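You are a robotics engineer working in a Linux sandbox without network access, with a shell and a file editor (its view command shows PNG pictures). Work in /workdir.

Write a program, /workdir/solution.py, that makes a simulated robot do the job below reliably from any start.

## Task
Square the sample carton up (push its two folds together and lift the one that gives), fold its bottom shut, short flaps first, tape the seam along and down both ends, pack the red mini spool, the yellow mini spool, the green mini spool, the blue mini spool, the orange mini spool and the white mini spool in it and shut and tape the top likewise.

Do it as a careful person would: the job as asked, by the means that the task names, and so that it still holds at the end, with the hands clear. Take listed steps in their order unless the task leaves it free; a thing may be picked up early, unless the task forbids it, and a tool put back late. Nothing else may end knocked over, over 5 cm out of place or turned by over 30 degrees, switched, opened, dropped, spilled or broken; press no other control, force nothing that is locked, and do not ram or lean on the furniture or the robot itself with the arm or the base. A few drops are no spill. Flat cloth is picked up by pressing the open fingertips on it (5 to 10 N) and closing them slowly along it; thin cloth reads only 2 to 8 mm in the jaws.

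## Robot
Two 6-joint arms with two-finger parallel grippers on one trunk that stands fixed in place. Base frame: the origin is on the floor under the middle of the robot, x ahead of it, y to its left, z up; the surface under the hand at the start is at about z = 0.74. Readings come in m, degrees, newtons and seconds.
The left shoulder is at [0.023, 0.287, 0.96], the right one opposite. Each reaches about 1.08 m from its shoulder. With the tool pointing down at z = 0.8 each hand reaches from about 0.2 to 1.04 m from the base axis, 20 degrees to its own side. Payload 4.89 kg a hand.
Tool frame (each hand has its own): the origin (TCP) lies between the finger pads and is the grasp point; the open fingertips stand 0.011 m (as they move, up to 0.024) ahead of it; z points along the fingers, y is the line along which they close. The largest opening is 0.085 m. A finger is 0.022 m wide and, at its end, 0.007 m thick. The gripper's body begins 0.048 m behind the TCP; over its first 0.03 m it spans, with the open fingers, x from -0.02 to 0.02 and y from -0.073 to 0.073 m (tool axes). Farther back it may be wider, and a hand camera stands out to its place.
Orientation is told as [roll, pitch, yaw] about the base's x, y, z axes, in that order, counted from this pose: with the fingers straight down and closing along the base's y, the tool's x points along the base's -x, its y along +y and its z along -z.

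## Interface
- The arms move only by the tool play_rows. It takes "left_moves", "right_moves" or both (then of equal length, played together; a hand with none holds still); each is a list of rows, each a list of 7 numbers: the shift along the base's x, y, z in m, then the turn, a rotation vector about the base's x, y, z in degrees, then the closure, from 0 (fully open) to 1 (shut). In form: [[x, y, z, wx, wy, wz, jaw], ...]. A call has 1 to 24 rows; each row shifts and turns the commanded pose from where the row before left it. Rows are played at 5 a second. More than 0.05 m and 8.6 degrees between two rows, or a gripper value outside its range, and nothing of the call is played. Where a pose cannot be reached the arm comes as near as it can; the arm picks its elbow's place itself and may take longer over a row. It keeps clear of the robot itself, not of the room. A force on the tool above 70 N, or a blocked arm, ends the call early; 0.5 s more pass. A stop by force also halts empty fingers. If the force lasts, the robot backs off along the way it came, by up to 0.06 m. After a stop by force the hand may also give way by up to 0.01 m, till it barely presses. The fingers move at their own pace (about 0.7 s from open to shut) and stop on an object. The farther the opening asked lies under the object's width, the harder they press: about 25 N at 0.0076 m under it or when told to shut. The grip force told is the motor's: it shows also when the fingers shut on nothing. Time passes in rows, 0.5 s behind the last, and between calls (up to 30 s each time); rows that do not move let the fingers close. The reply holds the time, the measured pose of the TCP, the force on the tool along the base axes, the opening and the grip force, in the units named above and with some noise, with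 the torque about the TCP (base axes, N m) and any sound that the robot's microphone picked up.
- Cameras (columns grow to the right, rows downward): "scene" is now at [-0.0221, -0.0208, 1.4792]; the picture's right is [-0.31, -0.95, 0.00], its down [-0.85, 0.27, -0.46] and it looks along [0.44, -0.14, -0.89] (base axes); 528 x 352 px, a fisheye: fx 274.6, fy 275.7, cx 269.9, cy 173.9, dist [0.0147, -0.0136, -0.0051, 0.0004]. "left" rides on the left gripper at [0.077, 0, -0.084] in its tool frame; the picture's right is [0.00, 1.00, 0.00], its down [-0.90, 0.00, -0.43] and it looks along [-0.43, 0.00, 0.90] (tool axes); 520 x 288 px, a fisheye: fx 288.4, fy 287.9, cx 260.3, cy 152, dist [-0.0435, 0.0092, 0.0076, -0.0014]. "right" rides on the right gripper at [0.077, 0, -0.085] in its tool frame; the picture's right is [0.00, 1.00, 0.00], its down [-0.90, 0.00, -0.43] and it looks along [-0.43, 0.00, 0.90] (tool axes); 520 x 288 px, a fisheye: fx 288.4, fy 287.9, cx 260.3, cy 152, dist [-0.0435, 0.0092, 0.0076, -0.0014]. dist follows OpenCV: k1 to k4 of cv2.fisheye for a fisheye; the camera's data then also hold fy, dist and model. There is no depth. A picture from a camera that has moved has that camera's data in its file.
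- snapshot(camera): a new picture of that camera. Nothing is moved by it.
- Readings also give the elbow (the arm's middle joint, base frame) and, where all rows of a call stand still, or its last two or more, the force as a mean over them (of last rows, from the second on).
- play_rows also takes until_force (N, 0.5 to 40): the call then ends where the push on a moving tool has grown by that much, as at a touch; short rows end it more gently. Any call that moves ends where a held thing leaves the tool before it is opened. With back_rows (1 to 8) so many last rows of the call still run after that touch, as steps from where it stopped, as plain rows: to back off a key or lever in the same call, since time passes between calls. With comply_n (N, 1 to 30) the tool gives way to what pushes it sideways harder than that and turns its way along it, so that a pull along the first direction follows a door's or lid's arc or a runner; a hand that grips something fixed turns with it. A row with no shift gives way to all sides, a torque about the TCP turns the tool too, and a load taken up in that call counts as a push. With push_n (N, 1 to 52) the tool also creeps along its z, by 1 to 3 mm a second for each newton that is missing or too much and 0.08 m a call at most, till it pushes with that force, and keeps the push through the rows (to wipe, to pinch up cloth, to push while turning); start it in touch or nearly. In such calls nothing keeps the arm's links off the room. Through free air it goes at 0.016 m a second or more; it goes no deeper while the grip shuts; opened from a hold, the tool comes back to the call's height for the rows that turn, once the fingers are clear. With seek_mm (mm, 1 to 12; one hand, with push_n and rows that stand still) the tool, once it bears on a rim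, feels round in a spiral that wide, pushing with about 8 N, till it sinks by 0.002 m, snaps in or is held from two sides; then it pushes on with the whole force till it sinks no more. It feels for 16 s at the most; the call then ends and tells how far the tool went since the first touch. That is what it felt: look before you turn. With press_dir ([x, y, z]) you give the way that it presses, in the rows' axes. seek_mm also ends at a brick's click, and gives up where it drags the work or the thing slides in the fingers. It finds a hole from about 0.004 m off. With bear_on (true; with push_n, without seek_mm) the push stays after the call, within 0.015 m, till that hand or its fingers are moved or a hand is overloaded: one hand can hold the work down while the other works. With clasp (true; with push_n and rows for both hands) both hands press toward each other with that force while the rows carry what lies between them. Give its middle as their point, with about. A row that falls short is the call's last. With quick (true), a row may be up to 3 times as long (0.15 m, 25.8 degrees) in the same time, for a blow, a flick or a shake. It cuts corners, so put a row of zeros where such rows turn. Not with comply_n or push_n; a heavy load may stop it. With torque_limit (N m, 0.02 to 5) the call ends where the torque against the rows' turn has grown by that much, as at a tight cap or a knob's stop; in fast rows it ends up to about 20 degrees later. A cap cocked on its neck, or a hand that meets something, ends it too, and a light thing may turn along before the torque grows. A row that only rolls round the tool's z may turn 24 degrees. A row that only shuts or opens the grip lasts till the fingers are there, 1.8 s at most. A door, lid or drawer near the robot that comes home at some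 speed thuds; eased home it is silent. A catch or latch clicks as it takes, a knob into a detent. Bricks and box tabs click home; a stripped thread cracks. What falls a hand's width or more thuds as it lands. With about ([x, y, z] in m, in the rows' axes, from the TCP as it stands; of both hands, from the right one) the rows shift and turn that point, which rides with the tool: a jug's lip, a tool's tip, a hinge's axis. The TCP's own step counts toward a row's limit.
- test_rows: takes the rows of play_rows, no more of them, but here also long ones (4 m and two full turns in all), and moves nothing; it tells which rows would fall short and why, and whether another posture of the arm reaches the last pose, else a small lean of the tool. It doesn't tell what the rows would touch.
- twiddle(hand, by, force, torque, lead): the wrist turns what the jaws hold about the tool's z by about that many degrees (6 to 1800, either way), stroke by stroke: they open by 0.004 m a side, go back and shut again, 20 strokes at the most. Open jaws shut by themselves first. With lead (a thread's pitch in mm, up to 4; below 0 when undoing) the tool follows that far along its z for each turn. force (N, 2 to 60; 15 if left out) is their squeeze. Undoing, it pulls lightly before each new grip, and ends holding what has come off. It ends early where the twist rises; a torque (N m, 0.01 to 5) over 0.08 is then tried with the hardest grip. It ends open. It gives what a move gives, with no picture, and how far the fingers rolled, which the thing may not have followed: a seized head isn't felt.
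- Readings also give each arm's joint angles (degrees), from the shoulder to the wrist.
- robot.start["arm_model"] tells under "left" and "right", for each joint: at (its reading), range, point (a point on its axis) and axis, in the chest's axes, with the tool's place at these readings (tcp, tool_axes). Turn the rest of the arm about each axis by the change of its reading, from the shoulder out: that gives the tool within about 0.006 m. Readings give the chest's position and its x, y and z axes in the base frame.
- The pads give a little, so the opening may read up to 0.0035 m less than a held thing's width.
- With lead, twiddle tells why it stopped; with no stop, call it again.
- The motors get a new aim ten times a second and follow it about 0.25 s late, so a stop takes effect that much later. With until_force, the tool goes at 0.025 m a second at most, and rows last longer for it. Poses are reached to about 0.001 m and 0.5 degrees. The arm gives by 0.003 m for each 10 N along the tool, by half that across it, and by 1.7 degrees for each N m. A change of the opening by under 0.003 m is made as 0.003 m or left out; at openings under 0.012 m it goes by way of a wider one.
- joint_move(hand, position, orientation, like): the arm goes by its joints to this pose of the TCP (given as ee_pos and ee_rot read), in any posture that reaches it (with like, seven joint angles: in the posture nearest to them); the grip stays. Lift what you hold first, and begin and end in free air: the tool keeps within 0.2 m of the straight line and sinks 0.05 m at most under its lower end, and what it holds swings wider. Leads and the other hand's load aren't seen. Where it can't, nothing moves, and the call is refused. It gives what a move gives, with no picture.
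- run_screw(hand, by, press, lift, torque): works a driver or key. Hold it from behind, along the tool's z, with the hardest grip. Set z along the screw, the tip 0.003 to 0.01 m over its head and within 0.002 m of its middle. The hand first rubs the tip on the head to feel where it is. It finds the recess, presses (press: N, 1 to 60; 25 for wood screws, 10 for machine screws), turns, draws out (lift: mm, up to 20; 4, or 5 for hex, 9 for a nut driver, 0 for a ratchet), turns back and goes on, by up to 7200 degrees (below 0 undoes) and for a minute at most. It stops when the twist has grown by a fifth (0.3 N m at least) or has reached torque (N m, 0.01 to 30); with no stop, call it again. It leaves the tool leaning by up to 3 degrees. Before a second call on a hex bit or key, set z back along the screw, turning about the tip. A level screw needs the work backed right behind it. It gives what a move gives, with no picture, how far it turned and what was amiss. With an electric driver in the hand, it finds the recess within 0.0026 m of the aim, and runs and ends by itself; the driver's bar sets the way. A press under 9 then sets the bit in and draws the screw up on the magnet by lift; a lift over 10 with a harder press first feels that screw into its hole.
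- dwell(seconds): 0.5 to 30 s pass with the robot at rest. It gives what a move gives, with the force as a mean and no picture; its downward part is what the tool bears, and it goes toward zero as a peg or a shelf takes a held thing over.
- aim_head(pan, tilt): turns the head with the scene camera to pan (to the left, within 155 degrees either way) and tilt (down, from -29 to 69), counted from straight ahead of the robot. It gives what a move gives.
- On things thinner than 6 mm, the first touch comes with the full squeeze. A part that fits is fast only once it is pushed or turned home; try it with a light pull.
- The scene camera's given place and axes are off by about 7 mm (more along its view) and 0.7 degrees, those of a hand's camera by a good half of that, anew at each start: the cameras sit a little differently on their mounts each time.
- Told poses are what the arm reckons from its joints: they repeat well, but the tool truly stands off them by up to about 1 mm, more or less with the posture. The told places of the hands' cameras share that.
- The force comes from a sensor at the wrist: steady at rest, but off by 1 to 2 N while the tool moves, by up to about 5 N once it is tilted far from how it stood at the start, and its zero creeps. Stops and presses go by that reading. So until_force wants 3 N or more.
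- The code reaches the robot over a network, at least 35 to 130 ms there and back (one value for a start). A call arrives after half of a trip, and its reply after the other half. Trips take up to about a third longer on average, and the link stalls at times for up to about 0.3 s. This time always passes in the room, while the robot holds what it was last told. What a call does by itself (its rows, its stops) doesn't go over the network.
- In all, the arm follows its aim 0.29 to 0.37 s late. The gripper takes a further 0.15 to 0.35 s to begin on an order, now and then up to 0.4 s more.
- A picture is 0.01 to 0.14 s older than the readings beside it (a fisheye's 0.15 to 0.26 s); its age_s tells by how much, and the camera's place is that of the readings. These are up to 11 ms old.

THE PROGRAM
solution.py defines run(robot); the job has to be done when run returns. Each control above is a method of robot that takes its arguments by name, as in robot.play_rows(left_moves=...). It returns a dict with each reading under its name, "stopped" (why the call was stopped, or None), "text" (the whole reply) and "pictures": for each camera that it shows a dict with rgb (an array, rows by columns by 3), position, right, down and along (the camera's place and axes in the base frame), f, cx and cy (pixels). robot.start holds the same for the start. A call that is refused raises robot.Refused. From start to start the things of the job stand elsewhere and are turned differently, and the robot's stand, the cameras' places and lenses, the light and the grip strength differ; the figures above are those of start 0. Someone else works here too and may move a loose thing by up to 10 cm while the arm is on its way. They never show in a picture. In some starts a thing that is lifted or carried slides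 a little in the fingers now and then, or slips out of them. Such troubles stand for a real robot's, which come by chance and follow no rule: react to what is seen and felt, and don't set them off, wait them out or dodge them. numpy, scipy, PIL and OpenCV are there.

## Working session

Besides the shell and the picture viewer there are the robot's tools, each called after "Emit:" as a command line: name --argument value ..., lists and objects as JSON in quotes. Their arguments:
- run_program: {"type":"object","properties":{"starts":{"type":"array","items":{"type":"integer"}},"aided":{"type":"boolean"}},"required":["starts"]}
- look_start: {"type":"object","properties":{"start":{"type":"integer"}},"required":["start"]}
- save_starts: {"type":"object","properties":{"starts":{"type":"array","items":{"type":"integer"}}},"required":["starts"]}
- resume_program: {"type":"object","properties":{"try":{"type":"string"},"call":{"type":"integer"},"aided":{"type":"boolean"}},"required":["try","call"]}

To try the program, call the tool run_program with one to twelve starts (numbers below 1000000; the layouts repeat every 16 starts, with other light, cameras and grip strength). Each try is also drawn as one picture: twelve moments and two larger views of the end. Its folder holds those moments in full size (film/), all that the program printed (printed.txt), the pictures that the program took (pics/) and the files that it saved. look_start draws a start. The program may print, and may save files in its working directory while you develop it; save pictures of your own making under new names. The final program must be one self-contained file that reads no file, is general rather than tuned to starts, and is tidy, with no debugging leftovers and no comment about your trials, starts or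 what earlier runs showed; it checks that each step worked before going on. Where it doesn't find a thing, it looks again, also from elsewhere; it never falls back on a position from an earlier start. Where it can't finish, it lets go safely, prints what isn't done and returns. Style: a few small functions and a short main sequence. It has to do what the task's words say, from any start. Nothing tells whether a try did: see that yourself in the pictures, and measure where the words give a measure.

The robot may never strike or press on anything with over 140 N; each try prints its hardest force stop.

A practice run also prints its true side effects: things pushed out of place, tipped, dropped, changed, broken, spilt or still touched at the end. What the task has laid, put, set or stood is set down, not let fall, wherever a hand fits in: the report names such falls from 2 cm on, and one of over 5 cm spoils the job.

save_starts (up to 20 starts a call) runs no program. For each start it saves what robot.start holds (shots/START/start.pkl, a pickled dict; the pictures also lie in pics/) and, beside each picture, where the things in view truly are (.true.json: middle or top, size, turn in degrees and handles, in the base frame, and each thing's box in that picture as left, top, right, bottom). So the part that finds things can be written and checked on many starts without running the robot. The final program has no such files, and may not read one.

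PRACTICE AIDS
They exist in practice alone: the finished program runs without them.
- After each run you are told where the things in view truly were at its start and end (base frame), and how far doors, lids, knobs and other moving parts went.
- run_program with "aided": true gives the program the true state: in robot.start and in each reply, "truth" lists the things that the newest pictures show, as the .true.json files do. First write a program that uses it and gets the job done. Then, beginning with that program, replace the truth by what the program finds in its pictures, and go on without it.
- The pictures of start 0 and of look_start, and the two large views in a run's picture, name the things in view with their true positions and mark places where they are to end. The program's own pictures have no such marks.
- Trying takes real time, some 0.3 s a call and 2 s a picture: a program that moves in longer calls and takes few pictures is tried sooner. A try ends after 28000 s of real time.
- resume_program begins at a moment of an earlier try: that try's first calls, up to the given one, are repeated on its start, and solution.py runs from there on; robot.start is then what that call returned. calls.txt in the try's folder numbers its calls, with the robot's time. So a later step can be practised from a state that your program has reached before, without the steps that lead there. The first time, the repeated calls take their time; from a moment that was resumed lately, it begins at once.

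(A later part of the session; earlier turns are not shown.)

```bash
cd /workdir && cat src/30_steps.py src/40_main.py
```

```text
# ---------------------------------------------------------------- squaring and turning the carton

def side_hand(side, tilt, lean):
    """Axes of a hand at the +y (side 1) or -y side: camera outward, tilted out, leant toward -x."""
    return turn(Y, -lean) @ turn(X, -side * tilt) @ turn(Z, -side * 90) @ DOWN


def at_folds(flat, left_angle, right_angle, bite, right_tilt=None):
    """Both hands in the folds, when these stand at such angles round the crease on the table."""
    crease = vec(0, -LENGTH, 0.0035)
    left = crease + turn(X, left_angle) @ Y * 2 * LENGTH
    right = crease - turn(X, -right_angle) @ Y * 2 * WIDTH
    inward = unit(right - left) * bite
    left_tilt = np.interp(left_angle, [0, 3, 15], [6, 17, 40])
    right_tilt = right_tilt or np.interp(right_angle, [30, 60, 75], [10, 28, 42])
    return (flat.carry(tip_at(left + inward, turn(X, -left_tilt) @ side_hand(1, 0, 30), 0, -0.011, -0.0065)),
            flat.carry(tip_at(right - inward, side_hand(-1, right_tilt, 0), 0.06, -0.011)))


def open_tube(arms, flat, angle):
    """Pushes the folds together, lifts the right one and bends on past square, for it springs back."""
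    def lead(stations, step):
        arms.go(*zip(*(at_folds(flat, *station) for station in stations)), step=step, spin=5)

    angle, gap = (2, 0.012) if angle < 10 else (angle - 6, 0.025)
    left, right = at_folds(flat, 0, angle, -gap)
    arms.travel(left=left.shift(Z * 0.06), right=right.shift(Z * 0.06), over=0.98)
    arms.rebase(*HANDS)
    arms.go(left, right, step=0.012)
    if angle == 2:
        lead([(0, 2, 0), (0, 1.4, 0.018)], 0.003)
        lead([(0, 6, 0.018)], 0.002)
    lead([(0, b, bite) for b, bite in ((8, 0.015), (12, 0.009), (16, 0.006), (20, 0.005), (32, 0.002))
          if b >= angle] or [(0, angle, 0.002)], 0.005)
    rise = [(0, b, 0.002) for b in range(35, 61, 5) if b > angle]
    over = [(a, 60 + a / 3.6, 0.002) for a in range(3, 55, 3)]
    lead(rise + over + over[-1:] * 15, 0.012)
    back = [(a, b, 0.002, 42) for a, b in ((45, 81), (36, 84), (24, 86), (15, 85), (8, 82), (3, 79), (2, 74))]
    lead(back + [(2, 68, -0.01, 42), (3, 62, -0.02, 42)], 0.01)


def quarter_turn(arms, start, end, half_gap, depth, below):
    """Clasps the carton between both hands and tips it away from the robot by a right angle.

    start and end are frames at its middle with y from hand to hand; depth and below are its
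    extents from there along +x and -z at the start."""
    def hands(frame, lean, gap):
        return [frame.carry(tip_at(side * gap * Y, side_hand(side, 48, lean), OPEN, -0.011))
                for side in (1, -1)]

    tight, loose = half_gap - 0.0025, half_gap + 0.025
    left, right = hands(start, 52, loose)
    arms.travel(left=left, right=right, over=start.p[2] + 0.17)
    unloaded = arms.force("left") - arms.force("right")
    arms.go(*hands(start, 52, tight), step=0.005)
    if (arms.force("left") - arms.force("right") - unloaded) @ start.R[:, 1] < 5:
        raise Trouble("the hands did not get hold of the carton")
    path = []
    for angle in range(0, 91, 5):
        lift = TABLE + 0.02 + vec(depth, 0, below) @ turn(Y, angle)[:, 2]
        path.append(hands(blend(start, end, angle / 90).height(lift), 52 - angle, tight))
    arms.go(*zip(*path), step=0.012)
    arms.go(*zip(hands(end, -38, tight), hands(end, -38, loose)), step=0.005)
    arms.go(*hands(end.shift(Z * 0.08), 0, loose))


def slide_by_flap(arms, box, target, drag):
    """Slides the open carton to another place and heading by one of its upright long flaps.

    Turning skews a carton that is open at both ends; a last drag along the seam rights it."""
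    grasp = Pose(vec(-WIDTH - CARD / 2, 0, RIM - 0.008), turn(Z, -90) @ DOWN, 0.05)
    arms.travel(right=box.carry(grasp), over=box.p[2] + RIM + 0.05)
    if not 0.002 < arms.grip("right", 0) < 0.007:
        raise Trouble("the hand missed the flap")
    beyond = target.shift(target.R[:, 1] * drag)
    path = [blend(box, beyond, t) for t in np.linspace(0, 1, 13)[1:]] + [target]
    arms.go(right=[frame.carry(grasp.jaws(0)) for frame in path], step=0.015, spin=5)
    arms.grip("right", 0.04)
    arms.shift("right", Z * 0.06)


# ---------------------------------------------------------------- folding the flaps

def on_flap(crease, out, angle, radius, R, opening, finger=0, clear=0.0):
    """Fingertips on the outside of a flap that is folded in from upright by an angle."""
    swing = turn(np.cross(out, Z), angle)
    normal = swing @ out
    return tip_on(crease + swing @ Z * radius + normal * (CARD + clear), normal, R, opening, finger)


FOLDING = {"left": side_hand(1, 40, 0), "right": turn(Y, -15) @ turn(Z, 180) @ DOWN}


def fold_short_flaps(arms, box):
    """Folds both short flaps against each other; the open right hand ends up holding both."""
    def left(angle, clear=0.0):
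        radius = np.interp(angle, [0, 45, 90], [0.073, 0.066, 0.045])
        return box.carry(on_flap(vec(0, LENGTH, SHORT_CREASE), Y, angle, radius,
                                 FOLDING["left"], 0, clear=clear))

    def right(angle, clear=0.0):
        radius = np.interp(angle, [0, 45, 90], [0.073, 0.07, 0.074])
        return box.carry(on_flap(vec(0, -LENGTH, SHORT_CREASE), -Y, angle, radius,
                                 FOLDING["right"], OPEN, 1, clear))

    arms.travel(left=left(0, 0.025), right=right(0, 0.025), over=box.p[2] + RIM + 0.05)
    late = range(54, 95, 10)
    angles = [(a, a) for a in range(0, 46, 9)] + [(a, 45) for a in late] + [(94, a) for a in late]
    arms.go([left(a) for a, _ in angles], [right(a) for _, a in angles], step=0.012)


def fold_long_flaps(arms, box):
    """Folds the long flaps over the held short ones; the open left hand ends up holding both.

    A push on one flap would shove the light carton away, so the left hand pinches its flap and
    turns it about the crease, which also anchors the carton while the right hand folds the other."""
    def pinch(angle, opening=0.0, back=0.0):
        swing = turn(Y, -angle)
        place = vec(WIDTH, LENGTH - 0.01 + back, LONG_CREASE) + swing @ vec(CARD / 2, 0, 0.068)
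        return box.carry(Pose(place, side_hand(1, 62, angle), opening))

    def left(angle, clear=0.0):
        radius = np.interp(angle, [20, 90], [0.065, 0.039])
        return box.carry(on_flap(vec(WIDTH, 0.07, LONG_CREASE), X, angle, radius,
                                 FOLDING["left"], OPEN, 1, clear))

    def right(angle, clear=0.0):
        crease = vec(-WIDTH, np.interp(angle, [40, 90], [0, -0.04]), LONG_CREASE)
        radius = np.interp(angle, [0, 50, 90], [0.074, 0.06, 0.055])
        return box.carry(on_flap(crease, -X, angle, radius, FOLDING["right"], OPEN, clear=clear))

    along = box.R[:, 1]
    away = arms.goal["left"].shift(along * 0.06 + Z * 0.03).jaws(0.04)
    arms.go(left=[away, pinch(0, 0.04, 0.05), pinch(0, 0.04)])
    if not 0.002 < arms.grip("left", 0) < 0.007:
        raise Trouble("the hand missed the long flap")
    arms.go(left=[pinch(a) for a in range(5, 61, 5)], step=0.008)
    arms.go(right=[arms.goal["right"].shift(Z * 0.12), right(0, 0.02).shift(Z * 0.045), right(0, 0.02)])
    arms.go(right=[right(a) for a in range(0, 91, 10)] + [right(90, -0.007)], step=0.01)
    arms.go(left=[pinch(a) for a in range(55, 29, -5)])
    arms.grip("left", 0.02)
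    arms.go(left=[pinch(30, 0.02, 0.05), left(15, 0.01).shift(along * 0.085), left(15, 0.01)], step=0.02)
    unloaded = arms.force("left")
    arms.go(left=[left(a) for a in range(20, 91, 10)] + [left(90, -0.014)], step=0.012)
    arms.shift("right", Z * 0.1)
    arms.press("left", -Z, 22, 0.012, unloaded)


# ---------------------------------------------------------------- taping

GUN_GRASP = Pose(vec(0.046, 0, 0), turn(Y, -44) @ turn(Z, 180) @ DOWN, 0.0)
TAIL = 0.08                           # how far the roller runs down each end


def take_gun(arms, scene):
    for _ in range(5):
        arms.travel(right=scene.gun.carry(GUN_GRASP).jaws(OPEN).shift(Z * 0.1), over=scene.clear_height)
        seen = scene.gun_under_hand()
        if seen is None:
            scene.find_gun()
            continue
        moved, scene.gun = apart(seen.p, scene.gun.p), seen
        if moved > 0.02:
            continue
        grasp = scene.gun.carry(GUN_GRASP).jaws(0.05)
        arms.rebase("right")
        arms.go(right=[grasp.shift(Z * 0.05), grasp], step=0.015)
        if 0.017 < arms.grip("right", 0) < 0.027:
            arms.held = ("right", grasp)
            arms.shift("right", Z * 0.05, step=0.015)
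            return
        arms.grip("right", 0.05)
    raise Trouble("the hand did not get hold of the gun")


def return_gun(arms, scene, place, grasp=GUN_GRASP):
    arms.set_down("right", place.carry(grasp).jaws(0.05), scene.clear_height)
    scene.gun = place


def tape_seam(arms, scene):
    """Rolls one strip up the far end, along the seam and down the near end, and cuts it."""
    def roller(along, up, slope):
        """The tool pose with the roller's axis there and the handle at this slope."""
        R = turn(X, slope) @ np.column_stack([-Y, Z, -X])
        return box.carry(Pose(vec(0, along, up) - R @ ROLLER, R).carry(grasp))

    box, grasp = scene.carton, GUN_GRASP
    along = box.R[:, 1]
    end, top = LENGTH + CARD + ROLLER_RADIUS, LID + ROLLER_RADIUS
    arms.sounds = ""
    arms.travel(right=roller(-end - 0.04, LID - TAIL + 0.03, 100), over=box.p[2] + 0.29)
    arms.rebase("right")
    grasp = scene.gun_in_hand(grasp)
    arms.go(right=roller(-end - 0.009, LID - TAIL, 100), step=0.01)
    wall = -end - 0.009 + arms.press("right", along, 3.5, 0.03) + 0.002
    arms.go(right=[roller(wall, LID, 100), roller(wall + 0.002, top - 0.006, 97),
                   roller(wall + 0.014, top - 0.003, 92)], step=0.004)
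    arms.go(right=roller(-0.07, top - 0.004, 82), step=0.006)
    grasp = scene.gun_in_hand(grasp)
    if "rip" not in arms.sounds:
        raise Trouble("the tape did not take")
    aside = box.carry(tip_on(vec(0.06, 0.01, LID), Z, turn(Z, -65) @ side_hand(1, 45, 0), 0.04))
    arms.go(left=[arms.goal["left"].shift(Z * 0.035), aside.shift(Z * 0.02)])
    unloaded = arms.force("left")
    arms.go(left=aside.shift(Z * -0.011), step=0.006)
    arms.press("left", -Z, 22, 0.02, unloaded)
    arms.go(right=[roller(0.03, top - 0.004, 68), roller(end - 0.016, top - 0.005, 47)], step=0.008)
    grasp = scene.gun_in_hand(grasp)
    arms.go(right=[roller(end - 0.006, top - 0.005, 40), roller(end - 0.004, LID - 0.003, 32)], step=0.005)
    arms.go(right=roller(end - 0.005, LID - TAIL, 32), step=0.005)
    arms.go(right=[roller(end + 0.02, LID - TAIL + 0.02, 40), roller(end + 0.07, top + 0.04, 65)])
    if "snap" not in arms.sounds:
        raise Trouble("the tape was not cut")
    arms.shift("left", Z * 0.06)
    return grasp


# ---------------------------------------------------------------- handling the spools

SLOTS = [vec(across, along, 0) for along in (-0.067, 0.067, 0.0) for across in (-0.035, 0.035)]
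SPOOL_GRIP, HOVER = 0.027, 0.075      # heights of the TCP over a spool's foot, and over the grasp
SPOOL_SQUEEZE, SPOOL_RELEASE, SPOOL_APPROACH = 0.045, 0.062, 0.074
PACKING_LEAN = 15
# Balls that enclose a hand, as their middles in the tool's frame and their radii.
HAND_BALLS = vec(*[(0, side * y, z, radius) for side in (1, -1) for y, z, radius in
                   ((0.04, 0.003, 0.012), (0.045, -0.022, 0.015), (0.052, -0.06, 0.024))],
                 (0, 0, -0.1, 0.047), (0, 0, -0.17, 0.05), (0, 0, -HAND, 0.06), (0.08, 0, -0.092, 0.028))


def spool_grasp(place, heading, lean, foot=TABLE):
    """A hand round an upright spool, with its wrist leant back from the heading."""
    return Pose(vec(*place[:2], foot + SPOOL_GRIP), turn(Z, heading) @ turn(Y, -lean) @ DOWN, SPOOL_APPROACH)


def room_round(scene, hand, grasp, colour):
    """How far a hand at a spool stays from all else; -1 where the arm doesn't reach."""
    if not reaches(hand, grasp, grasp.shift(Z * HOVER)):
        return -1
    balls = np.vstack([grasp.at(HAND_BALLS[:, :3]), forearm_end(hand, grasp)])
    spools = [np.maximum(apart(balls, top) - SPOOL_RADIUS, balls[:, 2] - top[2])
              for other, top in scene.spools.items() if other != colour]
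    _, beside, above = scene.table.local(balls).T
    furniture = np.maximum(0.012 - beside, above - 0.14)       # it may stand higher than the table
    gaps = np.min([scene.carton_gap(balls), furniture, *spools], axis=0)
    return (gaps - np.append(HAND_BALLS[:, 3], 0.055)).min()


def choose_hold(scene, colour, places, hands=("left",), leans=(PACKING_LEAN,)):
    """The hand, heading and lean that suit a spool at all these places, or None."""
    for lean in leans:
        for hand in hands:
            room = {heading: min(room_round(scene, hand, spool_grasp(place, heading, lean), colour)
                                 for place in places) for heading in range(-180, 180, 10)}
            roomy = [heading for heading in room if room[heading] > 0.003]
            if roomy:       # with room to spare, the wrist stays on the robot's side of the spool
                return hand, max(roomy, key=lambda heading: min(room[heading], 0.012)
                                 + 0.01 * np.sign(lean) * np.cos(np.radians(heading))), lean
    return None


def take_spool(arms, scene, colour, hand, heading, lean):
    place = scene.spools.pop(colour)
    arms.park(*set(HANDS) - {hand})
    arms.travel(**{hand: spool_grasp(place, heading, lean).shift(Z * HOVER).jaws(OPEN)}, over=scene.clear_height)
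    place = scene.spool_under(hand, place)
    if place is None:
        raise Trouble(f"the {colour} spool is not where it was")
    grasp = spool_grasp(place, heading, lean)
    arms.rebase(hand)
    arms.go(**{hand: [grasp.shift(Z * 0.045), grasp]}, step=0.012)
    if abs(arms.grip(hand, SPOOL_SQUEEZE) - 2 * SPOOL_RADIUS) > 0.006:
        raise Trouble(f"the hand missed the {colour} spool")
    arms.held = (hand, grasp)


def in_the_way(scene, places):
    """Whether spools at these places would meet the carton, or the hands that work on it."""
    work, flat = scene.work, scene.carton
    lanes = [(scene.carton.p, scene.packing.p, 0.2)]
    if scene.form is not UPRIGHT:
        lanes += [(scene.carton.p, work.p, 0.215), (work.at((0.02, 0, 0)), work.at((0.01, 0.235, 0)), 0.085)]
    if scene.form in TUBES:
        lanes += [(flat.at((-0.1, 0.14, 0)), flat.at((-0.02, 0.14, 0)), 0.078)]
    return np.any([apart(places, start, end) < width for start, end, width in lanes], axis=0)


def set_spool_aside(arms, scene, colour):
    """Moves a spool to the nearest free place from which the left hand can pack it."""
    place = scene.spools[colour]
    spots = scene.table.at(vec(0.195, -0.205, SPOOL_HEIGHT) + lattice((15, 16, 0)) * 0.01)
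    crowded = [apart(spots, top) < 0.078 for other, top in scene.spools.items() if other != colour]
    unsafe = [in_the_way(scene, spots + error) for error in circle(4) * 0.008]
    spots = spots[~np.any(crowded + unsafe, axis=0)]
    for spot in sorted(spots, key=lambda spot: apart(spot, place)):
        hold = choose_hold(scene, colour, [spot, spot + X * 0.008]) and choose_hold(
            scene, colour, [place, spot], HANDS, (PACKING_LEAN, 25, -25, -35, -45))
        if hold:
            take_spool(arms, scene, colour, *hold)
            arms.set_down(hold[0], spool_grasp(spot, *hold[1:]), scene.clear_height)
            scene.spools[colour] = spot
            return
    raise Trouble(f"there is no way to move the {colour} spool")


def put_in_slot(arms, scene, slot):
    """Sets the held spool on the carton's floor, with the camera toward the carton's middle."""
    box = scene.carton
    heading = box.heading + np.degrees(np.arctan2(0.9 * np.sign(slot[1] or -1), np.sign(slot[0])))
    floor = TABLE + CARD * (2 if slot[1] else 1)
    end = spool_grasp(box.at(slot), heading, PACKING_LEAN, floor).jaws(SPOOL_SQUEEZE)
    entry = end.shift(box.R @ slot * -0.3 + Z * 0.055)
    way_in = [entry.height(scene.clear_height), entry, end.shift(Z * 0.048)]
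    arms.travel(left=way_in[0], over=scene.clear_height)
    arms.rebase("left")
    arms.go(left=way_in, step=0.02)
    arms.go(left=end, step=0.008)
    arms.release("left", SPOOL_RELEASE)
    arms.go(left=[pose.jaws(SPOOL_RELEASE) for pose in way_in[::-1]], step=0.02)


# ---------------------------------------------------------------- the job's steps

def look_round(arms, scene):
    """Finds the things and chooses where the carton is turned over and where it is packed."""
    scene.find_everything()
    x = np.clip(scene.table.at((0.11, -0.5, 0))[0], 0.66, 0.77)
    y = np.clip(scene.carton.p[1] - 0.06, -0.24, -0.06)
    shoulder = MIRROR["left"] @ SHOULDER
    scene.work = level((x, y), TABLE, -45 * y)
    scene.packing = level((x, max(y, shoulder[1] - np.sqrt(0.86 ** 2 - (x - shoulder[0]) ** 2))), TABLE)
    scene.gun_home = scene.gun


def make_room(arms, scene):
    """Sets the spools and the gun aside, as far as they are in the way."""
    for colour in COLOURS:
        place = scene.spool(colour)
        if in_the_way(scene, place) or not choose_hold(scene, colour, [place], leans=(PACKING_LEAN, 25)):
            set_spool_aside(arms, scene, colour)
    lacking = scene.carton.local(scene.gun.at(HUB))[1] + LENGTH + 2 * WIDTH + 0.1
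    if lacking > 0:
        take_gun(arms, scene)
        return_gun(arms, scene, scene.gun.shift(-Y * (lacking + 0.03)))


def square_up(arms, scene):
    arms.park("left")
    angle = TUBES[scene.find_carton(dict.fromkeys(TUBES, scene.carton.heading))]
    if angle < 70:
        open_tube(arms, scene.carton, angle)
        arms.park("left")
        if TUBES[scene.find_carton(dict.fromkeys(TUBES, scene.carton.heading))] < 70:
            raise Trouble("the carton is not square")


def tip_over(arms, scene, before, after, heading):
    """Tips the carton into its next form, which has this heading at the place of work."""
    heading += scene.work.heading
    if scene.form is after:
        return
    if scene.form in TUBES:
        middle = scene.carton.at((scene.form.low + scene.form.high) / 2)
        clasp = scene.carton._replace(p=middle), LENGTH + CARD, RIM, WIDTH + CARD
    elif scene.form is UPTURNED:
        clasp = scene.carton.spin(-90), WIDTH + CARD, LENGTH + CARD, RIM
    else:
        clasp = scene.carton, WIDTH + CARD, LID, LENGTH + CARD
    quarter_turn(arms, clasp[0], scene.work.shift(Z * after.height), *clasp[1:])
    arms.park("left")
    scene.find_carton({after: heading}, scene.work.p)


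def stand_up(arms, scene):
    tip_over(arms, scene, None, OPEN_ENDED, 0)
    slide_by_flap(arms, scene.carton, level(scene.work.p, TABLE + RIM, HEADING), 0.04)
    scene.find_carton({OPEN_ENDED: HEADING}, scene.work.p)


def seal(arms, scene, shut):
    fold_short_flaps(arms, scene.carton)
    fold_long_flaps(arms, scene.carton)
    scene.form = shut
    take_gun(arms, scene)
    grasp = tape_seam(arms, scene)
    arms.park("left")
    return_gun(arms, scene, scene.gun_home if shut is SHUT else scene.gun, grasp)
    scene.find_carton({shut: HEADING})


def seal_bottom(arms, scene):
    seal(arms, scene, UPTURNED)


def turn_upright(arms, scene):
    tip_over(arms, scene, None, ON_END, 0)
    tip_over(arms, scene, None, UPRIGHT, 90)
    slide_by_flap(arms, scene.carton, level(scene.packing.p, TABLE + LID, HEADING), 0.0)


def pack(arms, scene, colour):
    arms.park("left")
    scene.find_carton({UPRIGHT: HEADING}, scene.packing.p)
    arms.park("right")
    if not choose_hold(scene, colour, [scene.spool(colour)]):
        set_spool_aside(arms, scene, colour)
    take_spool(arms, scene, colour, *choose_hold(scene, colour, [scene.spool(colour)]))
    put_in_slot(arms, scene, SLOTS[len(scene.packed)])
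    scene.packed.append(colour)


def seal_top(arms, scene):
    arms.park("left")
    scene.find_carton({UPRIGHT: HEADING})
    seal(arms, scene, SHUT)
    arms.park(*HANDS)


STEPS = {"find the things": look_round, "make room": make_room, "square the carton up": square_up,
         "stand it bottom up": stand_up, "shut and tape the bottom": seal_bottom,
         "turn it upright": turn_upright,
         **{f"pack the {colour} spool": partial(pack, colour=colour) for colour in COLOURS},
         "shut and tape the top": seal_top}


def run(robot):
    arms = Arms(robot)
    scene = Scene(arms)
    for name, step in STEPS.items():
        step(arms, scene)
```

```bash
cd /workdir && cat dev/stub.py dev/t5.py dev/build dev/sec; ls; ls dev
```

```text
# ======== dev only
import pickle, glob, sys
np.set_printoptions(precision=4, suppress=True, linewidth=200)
_log = open('log.txt', 'w')
def log(*a): print(*a, file=_log, flush=True)
def _short(n): return ''.join(w[0] if w not in('back','bottom') else {'back':'K','bottom':'b'}[w] for w in n.replace('sample carton ','').split())
def tr(t):
    o=[]; T={x['name']:x for x in t or []}
    for x in sorted(t or [],key=lambda x:x['name'][::-1]):
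        if 'now' in x:
            if _short(x['name']) not in('Kw','rw') and abs(x['now'])>1.5: o.append(f"{_short(x['name'])}={x['now']:.0f}")
        elif x['name'] in('sample carton','red tape gun'): o.append(f"{x['name'][-3:]}{x.get('handles',[x['centre']])[0] if 'gun' in x['name'] else x['centre']} y{x['yaw']:.0f} t{x['tilt']}")
        elif x['name']=='mini spool' and x['tilt']>5: o.append(f"SPOOL{x['centre']} t{x['tilt']}")
    if 'sample carton' in T and 'sample carton back wall' in T: o.append(f"mid{(vec(*T['sample carton']['centre'])+T['sample carton back wall']['centre'])/2}")
    return ' '.join(o)
_go, _play, _fit = Arms.go, Arms.play, fit
HIST = {}; COUNT = [0]; CUR = {}; FITS = []
FORMS = [*TUBES, OPEN_ENDED, UPTURNED, UPRIGHT, SHUT, ON_END]
def _plain(v): return ('P', *v) if isinstance(v, Pose) else ('F', FORMS.index(v)) if isinstance(v, Form) else {k: _plain(x) for k, x in v.items()} if isinstance(v, dict) else [_plain(x) for x in v] if isinstance(v, (list, tuple)) else v
def _rich(v): return (Pose(*v[1:]) if v[0] == 'P' else FORMS[v[1]]) if isinstance(v, tuple) else {k: _rich(x) for k, x in v.items()} if isinstance(v, dict) else [_rich(x) for x in v] if isinstance(v, list) else v
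def _save(s):
    HIST[s.reply['clock']] = _plain([{k: v for k, v in vars(o).items() if k not in ('arms', 'robot', 'reply')} for o in (s, CUR['scene'])]); pickle.dump(HIST, open('state.pk', 'wb'))
def go(s, left=None, right=None, **k):
    n = len(s.sounds); f = sys._getframe(1); via = ''
    while f.f_code.co_name in ('go', 'shift', 'grip', 'travel', 'press', 'park', 'stay_near', 'release'): via = f.f_code.co_name; f = f.f_back
    try: _go(s, left, right, **k)
    finally:
        o = f"{s.reply['clock']:.1f} {f.f_code.co_name[:9]}.{via[:2]}"
        for h, p in zip(HANDS, (left, right)):
            if p is not None: m = s.measured(h); o += f" {h[0]}{np.round(m.p*1000).astype(int)} e{np.round((m.p-s.goal[h].p)*1000).astype(int)} F{np.round(s.force(h)).astype(int)} o{m.opening*1000:.0f}"
        log(re.sub(r'\[ +', '[', re.sub(' +', ' ', o)), s.sounds[n:]); _save(s)
def play(s, rows):
    try: return _play(s, rows)
    finally:
        if s.reply['stopped']: log('  ! stopped', s.reply['clock'], s.reply['stopped'])
        if 'thud' in s.reply['text']: log('  ! thud', s.reply['clock'])
def picture(s, camera, name=None):
    r = s.robot.snapshot(camera=camera); p = r['pictures'][camera]; s.truth = r.get('truth'); COUNT[0] += 1; f = sys._getframe(1)
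    while f.f_code.co_name in ('view', 'look_at'): f = f.f_back
    name = CUR['pic'] = name or f"p{COUNT[0]:03d}_{f.f_code.co_name}"
    log('  #', name, tr(s.truth)); pickle.dump({'pic': p, 'truth': s.truth, 'camera': camera, 'err': CUR['scene'].camera_errors.get(camera), 'reply': {k: v for k, v in s.reply.items() if k != 'pictures'}}, open(name + '.pkl', 'wb')); return p
def fit(views, outline, pose, *a, **k):
    p, sc = _fit(views, outline, pose, *a, **k); nm = next((TUBES.get(f, 'box') for f in FORMS if f.outline is outline), '')
    FITS.append((CUR['pic'], outline, tuple(p), sc)); pickle.dump(FITS, open('fits.pk', 'wb'))
    log(f'    fit {nm} {p.p} h{p.heading:.1f} d{np.round(pose.local(p.p)*1000).astype(int)}{turn_between(np.eye(3), pose.R.T @ p.R).round(1)} s{sc:.2f}'); return p, sc
Arms.go, Arms.picture, Arms.play = go, picture, play
def resumed(robot, src=''):
    a = Arms(robot); s = CUR['scene'] = Scene(a)
    if a.reply['clock'] > 0:
        for f in sorted(glob.glob(f'/workdir/runs/{src}*/state.pk'))[::-1]:
            try: d = pickle.load(open(f, 'rb'))
            except Exception: continue
            k = min(d, key=lambda k: abs(k - a.reply['clock'])); A, S = _rich(d[k])
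            if abs(k - a.reply['clock']) < .11 and np.linalg.norm(A['told']['right'].p - a.told['right'].p) < .03:
                vars(a).update(A); vars(s).update(S); log('state from', f); break
    return a, s
def _logged(name, step):
    def f(a, s):
        CUR['scene'] = s; _save(a); log('##', name, a.reply['clock'])
        try: return step(a, s)
        except Exception as e: log('  !!', a.reply['clock'], repr(e)); raise
    return f
for _n in STEPS: STEPS[_n] = _logged(_n, STEPS[_n])
def inspect(a, s):
    a.park('right')
    for hand, hd in (('left', -20), ('right', 135)):
        try: s.look_at(hand, s.carton.at((0, .05 if hand == 'left' else -.05, .03)), .33, hd, range(35, 0, -5)); a.park(hand)
        except Trouble as e: log('inspect', e)
_run = run
def run(robot):
    import traceback
    try: test(robot)
    except Exception: log(traceback.format_exc()); print('EXC')
def test(robot):
    a, s = resumed(robot)
    for name, step in STEPS.items():
        step(a, s)
        if 'tape' in name: inspect(a, s)
#!/bin/bash
cd /workdir; if [ -z "$1" ]; then cat src/*.py > solution.py; else cat src/*.py dev/stub.py dev/$1.py > solution.py; fi; python3 -m py_compile solution.py
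#!/bin/bash
# sec RUN_START 'from regex' 'to regex' [width]: log section; of consecutive fits only the best
python3 - "$@" <<'PY'
import sys,re,glob
r,s=sys.argv[1].split('_'); L=open(f'/workdir/runs/{r}_start{s}/log.txt').read().split('\n'); on=False; o=[]
for l in L:
    if on and re.search(sys.argv[3],l): break
    on=on or re.search(sys.argv[2],l)
    if not on or l.startswith('  File') or (l.startswith('    ') and not l.startswith('    fit')): continue
    if l.startswith('    fit') and o and o[-1].startswith('    fit') and 'survey' not in ''.join(o[-6:]):
        if float(l.split(' s')[-1])>float(o[-1].split(' s')[-1]): o[-1]=l
    else: o.append(l)
for l in o: print(re.sub(' +',' ',l)[:int((sys.argv+[170])[4])])
PY
__pycache__
dev
pics
runs
shots
solution.py
src
start0
30_steps_old.py
base.py
build
crop.py
data.py
dry.py
e1.py
e10.py
e2.py
e3.py
e4.py
e5.py
e5b.py
e6.py
e7.py
e8.py
e9.py
k.py
kin.py
lay.pk
layouts.pkl
lg
multi.py
ov.py
sec
show.py
stub.py
t1.py
t2.py
t3.py
t4.py
t5.py
tables.pk
vis.py
```

```bash
cd /workdir && dev/sec 041_1 '## square' '## turn it' 190
```

```text
## square the carton up 67.6
71.7 square_up.pa l[499 450 1080] e[-1 0 0] F[0 0 0] o85 
82.0 look_at.st r[680 -142 1172] e[-1 0 0] F[0 -1 0] o85 
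 # p010_find_carton lw=2 ton[0.771, -0.141, 0.742] y-80 t0
 fit 2 [ 0.7718 -0.1447 0.74 ] h9.4 d[ 2 -3 0][ 0. 0. -0.6] s0.39
90.7 open_tube.tr l[743 -3 825] e[1 -1 -1] F[1 0 0] o0 r[823 -457 826] e[-1 -1 0] F[0 0 1] o60 
92.4 open_tube. l[742 -2 766] e[0 0 1] F[1 0 0] o0 r[824 -456 766] e[0 0 0] F[0 0 1] o60 
95.5 lead. l[747 -17 766] e[0 15 0] F[-8 43 5] o0 r[822 -444 768] e[4 -17 4] F[6 -42 1] o60 
97.6 lead. l[747 -16 766] e[0 15 -1] F[-7 43 5] o0 r[822 -442 782] e[4 -16 5] F[6 -41 4] o61 
102.0 lead. l[744 -14 766] e[0 2 -1] F[1 4 0] o0 r[818 -420 850] e[1 -2 1] F[1 -4 1] o60 
117.0 lead. l[758 -104 948] e[-1 0 0] F[2 0 0] o0 r[802 -325 915] e[0 0 0] F[0 0 1] o60 
124.4 lead. l[739 7 767] e[-1 -1 0] F[1 0 0] o0 r[811 -379 908] e[0 1 0] F[0 2 2] o60 
129.5 square_up.pa l[500 450 1081] e[0 -1 1] F[0 0 0] o85 
136.2 look_at.st r[683 -146 1171] e[-1 -1 0] F[1 -1 1] o85 
 # p011_find_carton lw=79 ton[0.773, -0.153, 0.742] y-81 t0 mid[ 0.7755 -0.1695 0.827 ]
 fit 80 [ 0.7753 -0.1548 0.74 ] h8.8 d[ 2 -11 0][ 0. 0. -0.6] s0.47
## stand it bottom up 136.2
146.6 quarter_t.tr l[753 -7 826] e[0 0 0] F[2 -1 1] o85 r[804 -330 827] e[0 1 1] F[-1 -1 4] o85 
148.5 quarter_t. l[757 -32 826] e[-1 3 0] F[2 6 1] o85 r[800 -305 828] e[0 -1 1] F[1 -7 4] o85 
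153.3 quarter_t. l[720 -64 894] e[0 3 -1] F[1 5 0] o85 r[764 -338 896] e[0 -1 1] F[0 -4 2] o85 
156.3 quarter_t. l[716 -40 874] e[0 1 -1] F[2 -2 1] o85 r[768 -363 876] e[0 1 1] F[-1 2 3] o85 
158.0 quarter_t. l[716 -40 955] e[-1 1 0] F[2 -1 0] o85 r[768 -363 955] e[-1 1 0] F[0 2 2] o85 
162.5 tip_over.pa l[500 451 1080] e[0 1 -1] F[1 0 0] o85 
169.0 look_at.st r[643 -203 1248] e[-1 -1 -1] F[1 0 -1] o85 
 # p012_find_carton lw=90 ton[0.656, -0.215, 0.876] y-81 t90 mid[ 0.742 -0.201 0.876]
 fit box [ 0.746 -0.2028 0.876 ] h8.8 d[ 3 -1 0][ 0. 0. -0.3] s0.46
173.0 slide_by_.tr r[660 -216 1004] e[0 0 0] F[0 0 0] o50 
174.8 slide_by_.gr r[660 -216 1004] e[0 0 0] F[0 0 0] o4 
178.5 slide_by_. r[693 -273 1004] e[0 1 0] F[0 -1 0] o4 
180.2 slide_by_.gr r[693 -273 1004] e[0 1 0] F[0 -1 0] o40 
181.3 slide_by_.sh r[693 -273 1064] e[0 0 0] F[0 0 0] o40 
183.5 look_at.st r[643 -202 1248] e[0 0 0] F[0 0 0] o85 
 # p013_find_carton lw=81 ton[0.691, -0.272, 0.876] y-35 t90 mid[ 0.751 -0.209 0.876]
 fit box [ 0.7639 -0.2206 0.876 ] h56.2 d[ -3 -28 0][0. 0. 1.2] s0.41
## shut and tape the bottom 183.5
188.5 fold_shor.tr l[622 -126 1014] e[1 -1 0] F[2 -1 0] o0 r[852 -282 1006] e[1 0 -1] F[1 0 0] o85 
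195.4 fold_shor. l[690 -172 950] e[1 -1 0] F[2 -1 1] o0 r[763 -224 936] e[1 -1 2] F[1 -1 6] o86 
197.5 fold_long. l[721 -88 995] e[0 -1 0] F[2 0 1] o40 
199.0 fold_long.gr l[721 -88 995] e[0 -1 0] F[2 2 1] o4 
202.1 fold_long. l[688 -138 964] e[0 -1 1] F[0 2 1] o4 
204.4 fold_long. r[696 -322 1011] e[0 0 0] F[0 -1 1] o85 
209.4 fold_long. r[779 -269 941] e[0 1 5] F[-2 2 11] o86 
211.6 fold_long. l[703 -117 986] e[1 -1 0] F[3 -2 0] o4 
212.9 fold_long.gr l[702 -117 988] e[0 -1 1] F[2 -1 1] o20 
216.2 fold_long. l[724 -145 1003] e[1 -1 1] F[1 0 0] o85 
219.1 fold_long. l[702 -180 943] e[1 -2 11] F[4 -3 18] o86 
220.6 fold_long.sh r[779 -270 1036] e[0 0 0] F[0 -1 1] o85 
221.5 fold_long.pr l[702 -180 942] e[1 -3 14] F[3 -2 21] o87 
223.3 fold_long.pr l[702 -180 942] e[1 -2 16] F[3 -2 27] o87 
227.1 take_gun.tr r[791 -567 868] e[0 0 0] F[0 -2 1] o85 
 # p014_gun_under_hand lw=92 ton[0.726, -0.298, 0.876] y-34 t90 gun[0.747, -0.564, 0.769] y-4 t0 Kbf=90 lbf=90 fbf=90 Ktf=2 mid[ 0.771 -0.224 0.876]
 fit [ 0.7449 -0.5645 0.769 ] h-4.9 d[ 0 -1 0][ 0. 0. -0.8] s0.66
229.8 take_gun. r[790 -568 769] e[0 0 0] F[0 -3 1] o50 
231.9 take_gun.gr r[791 -568 768] e[0 0 -1] F[1 -3 2] o22 
233.6 take_gun.sh r[791 -568 819] e[0 0 0] F[0 -2 -3] o22 
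244.1 tape_seam.tr r[962 -354 1060] e[-1 0 1] F[0 -1 -1] o22 
 # p015_gun_in_hand lw=92 ton[0.726, -0.298, 0.876] y-33 t90 gun[0.969, -0.359, 1.103] y146 t90 Kbf=90 lbf=90 rbf=90 fbf=90 mid[ 0.7715 -0.224 0.876 ]
 fit [ 0.9562 -0.3816 0.971 ] h147.8 d[ 2 -1 0][-0. -0.2 0. ] s0.54
246.3 tape_seam. r[937 -338 1031] e[-1 0 0] F[0 0 -2] o22 
247.2 tape_seam.pr r[935 -336 1032] e[0 0 0] F[2 -2 -1] o22 
248.1 tape_seam.pr r[933 -335 1032] e[1 -1 1] F[3 -3 -1] o22 
256.2 tape_seam. r[897 -310 1130] e[0 1 3] F[0 -1 6] o22 rip, rip, rip
259.9 tape_seam. r[825 -262 1134] e[-1 1 4] F[1 -2 7] o22 rip, rip, rip
 # p016_gun_in_hand lw=92 ton[0.726, -0.298, 0.876] y-33 t90 gun[0.82, -0.259, 1.178] y-33 t90 Kbf=90 lbf=90 rbf=90 fbf=90 mid[ 0.7715 -0.224 0.876 ]
 fit [ 0.8427 -0.3046 1.0532] h-32.5 d[0 0 0][-0. 0.2 -0. ] s0.53
 ! stopped 262.0 stopped in row 3 (left hand): the held thing left the tool; the commanded pose is now the measured one
264.4 tape_seam. l[791 -150 972] e[0 0 0] F[1 -2 1] o40 
266.3 tape_seam. l[791 -150 952] e[-1 0 11] F[1 -2 19] o41 
267.2 tape_seam.pr l[791 -150 952] e[-1 0 13] F[1 -2 25] o41 
276.5 tape_seam. r[575 -95 1097] e[-1 0 0] F[-1 -2 -2] o22 rip, rip, rip rip, rip
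 # p017_gun_in_hand lw=92 ton[0.725, -0.299, 0.876] y-33 t90 gun[0.551, -0.079, 1.13] y-34 t90 Kbf=90 lbf=90 fbf=90 mid[ 0.7705 -0.225 0.876 ]
 fit [ 0.6246 -0.1597 1.0516] h-33.4 d[0 0 0][ 0. 0.4 -0. ] s0.53
280.7 tape_seam. r[535 -66 1055] e[1 0 1] F[0 -3 -1] o22 
284.7 tape_seam. r[537 -67 978] e[1 1 1] F[0 -3 -1] o22 
286.7 tape_seam. r[552 -77 1168] e[1 0 1] F[0 -2 -2] o22 snap
287.9 tape_seam.sh l[791 -150 998] e[0 0 0] F[1 -2 0] o40 
292.8 seal.pa l[500 450 1079] e[0 0 -1] F[0 0 0] o85 
301.6 set_down.tr r[790 -569 820] e[1 0 1] F[0 -3 -3] o22 
304.8 set_down. r[789 -568 770] e[0 1 1] F[0 -2 -3] o22 
306.2 set_down.re r[789 -568 771] e[0 0 2] F[0 -2 1] o50 
307.3 set_down.sh r[788 -568 840] e[-1 0 1] F[0 -2 1] o50 
316.0 look_at.st r[675 -220 1182] e[1 1 1] F[0 0 0] o85 
 # p018_find_carton lw=92 ton[0.726, -0.298, 0.876] y-33 t90 Kbf=90 lbf=90 rbf=90 fbf=90 mid[ 0.771 -0.224 0.876]
 fit box [ 0.7712 -0.2262 0.876 ] h56.6 d[ 0 -9 0][0. 0. 1.6] s0.48
319.0 inspect.pa r[500 -450 1080] e[0 0 0] F[0 0 0] o85 
323.2 look_at.st l[577 -144 1065] e[0 -1 0] F[2 0 1] o85 
 # p019_inspect lw=92 ton[0.726, -0.298, 0.876] y-33 t90 Kbf=90 lbf=90 rbf=90 fbf=90 mid[ 0.771 -0.224 0.876]
327.5 inspect.pa l[500 450 1080] e[0 0 0] F[0 0 0] o85 
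inspect the right hand cannot reach [ 0.86 -0.3 1.12]
```

```bash
cd /workdir && dev/sec 041_8 '## square' '## turn it' 190; echo; dev/sec 041_0 '## square' '## turn it' 190; echo; dev/sec 041_2 '## square' '## turn it' 190
```

```text
## square the carton up 7.5
20.2 square_up.pa l[500 450 1081] e[0 1 1] F[0 -1 0] o85 
23.0 look_at.st r[632 -217 1171] e[-1 0 0] F[0 0 0] o85 
 # p007_find_carton lw=2 ton[0.725, -0.215, 0.742] y-90 t0
 fit 2 [ 0.724 -0.2166 0.74 ] h-1.4 d[3 0 0][ 0. 0. -0.5] s0.35
31.3 open_tube.tr l[721 -72 825] e[0 -1 -1] F[0 -2 -2] o0 r[717 -532 827] e[1 0 1] F[1 -1 0] o60 
33.3 open_tube. l[722 -71 766] e[0 0 0] F[-1 -2 -2] o0 r[716 -533 766] e[0 0 -1] F[0 -1 0] o60 
36.5 lead. l[722 -99 770] e[1 2 3] F[0 3 5] o0 r[717 -505 765] e[0 -3 1] F[0 -10 2] o61 
38.8 lead. l[721 -100 770] e[0 1 3] F[0 4 5] o0 r[717 -504 776] e[0 -2 0] F[-1 -8 -1] o60 
43.2 lead. l[720 -88 770] e[-1 -3 4] F[-2 -4 3] o0 r[718 -494 850] e[0 0 1] F[0 -1 0] o60 
58.3 lead. l[718 -174 948] e[-1 0 -1] F[-1 -2 -4] o0 r[719 -400 915] e[-1 0 1] F[1 -4 0] o60 
65.9 lead. l[721 -62 771] e[-1 -1 3] F[-1 -5 3] o0 r[717 -455 908] e[-2 0 0] F[1 -3 0] o60 
71.3 square_up.pa l[499 450 1077] e[-1 1 -3] F[0 -1 0] o85 
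77.9 look_at.st r[636 -217 1171] e[0 0 0] F[0 0 0] o85 
 # p008_find_carton lw=2 ton[0.729, -0.174, 0.742] y-91 t0 mid[ 0.7275 -0.2585 0.747 ]
 fit 2 [ 0.728 -0.1756 0.74 ] h-2.2 d[ 3 41 0][ 0. 0. -0.8] s0.35
 !! 77.9 Trouble('the carton is not square')
Traceback (most recent call last):
<run_path>.Trouble: the carton is not square



## square the carton up 118.4
128.3 look_at.st r[772 -310 1171] e[0 -1 0] F[0 0 0] o85 
 # p013_find_carton lw=2 ton[0.863, -0.312, 0.742] y-100 t0
 fit 2 [ 0.8593 -0.3089 0.74 ] h-10.8 d[-1 0 0][0. 0. 0.2] s0.36
136.8 open_tube.tr l[881 -165 826] e[1 0 0] F[0 -2 0] o0 r[801 -619 825] e[1 0 -1] F[-1 0 1] o60 
138.5 open_tube. l[880 -164 765] e[0 0 0] F[0 -2 0] o0 r[801 -619 766] e[0 0 0] F[0 0 1] o60 
141.7 lead. l[882 -177 766] e[7 17 0] F[6 34 1] o0 r[804 -604 766] e[-2 -15 2] F[-9 -37 2] o60 
143.8 lead. l[882 -177 766] e[7 17 -1] F[6 35 1] o0 r[804 -603 779] e[-2 -14 2] F[-8 -36 2] o61 
148.2 lead. l[879 -177 765] e[1 2 -1] F[1 3 -1] o0 r[808 -583 850] e[0 -2 0] F[-1 -5 1] o60 
163.1 lead. l[861 -266 948] e[0 0 -1] F[2 0 -1] o0 r[825 -489 915] e[0 -1 0] F[-1 -2 0] o60 
170.6 lead. l[882 -156 767] e[-1 -1 -1] F[0 -2 0] o0 r[815 -544 908] e[0 0 0] F[0 0 1] o60 
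177.7 square_up.pa l[501 451 1080] e[1 1 0] F[1 -1 0] o85 
183.0 look_at.st r[770 -309 1172] e[-1 0 0] F[0 0 0] o85 
 # p014_find_carton lw=78 ton[0.862, -0.317, 0.742] y-100 t0 mid[ 0.859 -0.334 0.827]
 fit 70 [ 0.8651 -0.2926 0.74 ] h-10.4 d[ 3 17 0][0. 0. 0.3] s0.37
## stand it bottom up 183.0
192.5 quarter_t.tr l[890 -161 823] e[0 0 0] F[1 -1 1] o85 r[831 -482 823] e[0 1 0] F[-2 0 1] o85 
194.5 quarter_t. l[888 -183 826] e[3 5 3] F[4 10 5] o85 r[835 -459 822] e[-1 -4 0] F[-5 -13 0] o86 
201.9 quarter_t. l[718 -106 901] e[2 0 6] F[10 1 12] o85 r[767 -373 896] e[1 1 1] F[-1 -4 -1] o86 
204.8 quarter_t. l[710 -80 875] e[-1 0 0] F[3 1 -1] o85 r[773 -400 875] e[1 1 0] F[1 -1 0] o85 
206.8 quarter_t. l[711 -80 956] e[0 -1 1] F[2 0 -1] o85 r[773 -401 955] e[0 0 0] F[0 0 1] o85 
211.5 tip_over.pa l[499 450 1079] e[-1 0 -1] F[0 -1 0] o85 
218.1 look_at.st r[643 -241 1248] e[1 -1 0] F[0 -1 0] o85 
 # p015_find_carton ton[0.655, -0.148, 0.742] y-58 t0
 fit box [ 0.6453 -0.221 0.876 ] h32.1 d[-91 37 0][ 0. 0. 21.3] s0.28
221.0 look_at.st r[630 -318 1340] e[0 0 -1] F[0 0 0] o85 
 # p016_find_carton ton[0.655, -0.148, 0.742] y-58 t0
 fit box [ 0.658 -0.2716 0.876 ] h31.9 d[-88 -15 0][ 0. 0. 21.1] s0.24
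225.7 look_at.st r[624 -172 1342] e[0 0 0] F[0 0 0] o85 
 # p017_find_carton ton[0.655, -0.148, 0.742] y-58 t0
 fit box [ 0.653 -0.1937 0.876 ] h32.4 d[-79 62 0][ 0. 0. 21.6] s0.31
230.6 slide_by_.tr r[580 -241 1004] e[1 0 0] F[0 0 1] o50 
232.3 slide_by_.gr r[580 -241 1004] e[1 0 0] F[0 0 1] o0 
 !! 232.3 Trouble('the hand missed the flap')
Traceback (most recent call last):
<run_path>.Trouble: the hand missed the flap



## square the carton up 80.5
84.4 square_up.pa l[499 450 1080] e[-1 0 0] F[0 0 0] o85 
94.8 look_at.st r[760 -196 1172] e[-2 -2 0] F[0 0 0] o85 
 # p011_find_carton lw=2
 fit 2 [ 0.8504 -0.1939 0.74 ] h-30.4 d[0 0 0][0. 0. 0.8] s0.42
102.7 open_tube.tr l[920 -66 826] e[1 0 1] F[1 0 0] o0 r[691 -466 826] e[1 0 0] F[0 0 0] o60 
104.6 open_tube. l[919 -66 765] e[0 0 -1] F[1 0 0] o0 r[690 -467 766] e[0 -1 0] F[1 0 0] o60 
107.7 lead. l[914 -75 768] e[10 16 2] F[20 32 1] o0 r[700 -453 765] e[-6 -12 1] F[-18 -34 3] o61 
109.8 lead. l[914 -74 767] e[10 17 0] F[20 33 -2] o0 r[701 -451 777] e[-5 -12 0] F[-20 -34 2] o61 
114.0 lead. l[913 -75 765] e[1 2 -1] F[3 4 -2] o0 r[710 -434 850] e[-1 -1 1] F[-2 -4 0] o60 
128.7 lead. l[867 -153 947] e[0 1 -1] F[0 1 0] o0 r[757 -351 915] e[-1 0 1] F[0 -1 0] o60 
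136.0 lead. l[924 -55 767] e[0 1 -1] F[1 0 0] o0 r[729 -400 908] e[0 0 0] F[1 1 -1] o60 
142.5 square_up.pa l[501 449 1080] e[1 -1 0] F[0 0 -1] o85 
147.0 look_at.st r[761 -194 1171] e[-1 0 0] F[1 0 0] o85 
 # p012_find_carton lw=78
 fit 70 [ 0.8582 -0.1797 0.74 ] h-30.8 d[ 0 16 0][ 0. 0. -0.3] s0.48
## stand it bottom up 147.0
156.9 quarter_t.tr l[927 -64 824] e[-1 1 1] F[-2 1 0] o85 r[761 -345 823] e[0 0 0] F[-1 -1 0] o86 
158.8 quarter_t. l[914 -86 825] e[0 2 2] F[0 2 2] o86 r[775 -323 822] e[0 -1 -1] F[-3 -3 -3] o85 
 !! 158.8 Trouble('the hands did not get hold of the carton')
Traceback (most recent call last):
<run_path>.Trouble: the hands did not get hold of the carton
```

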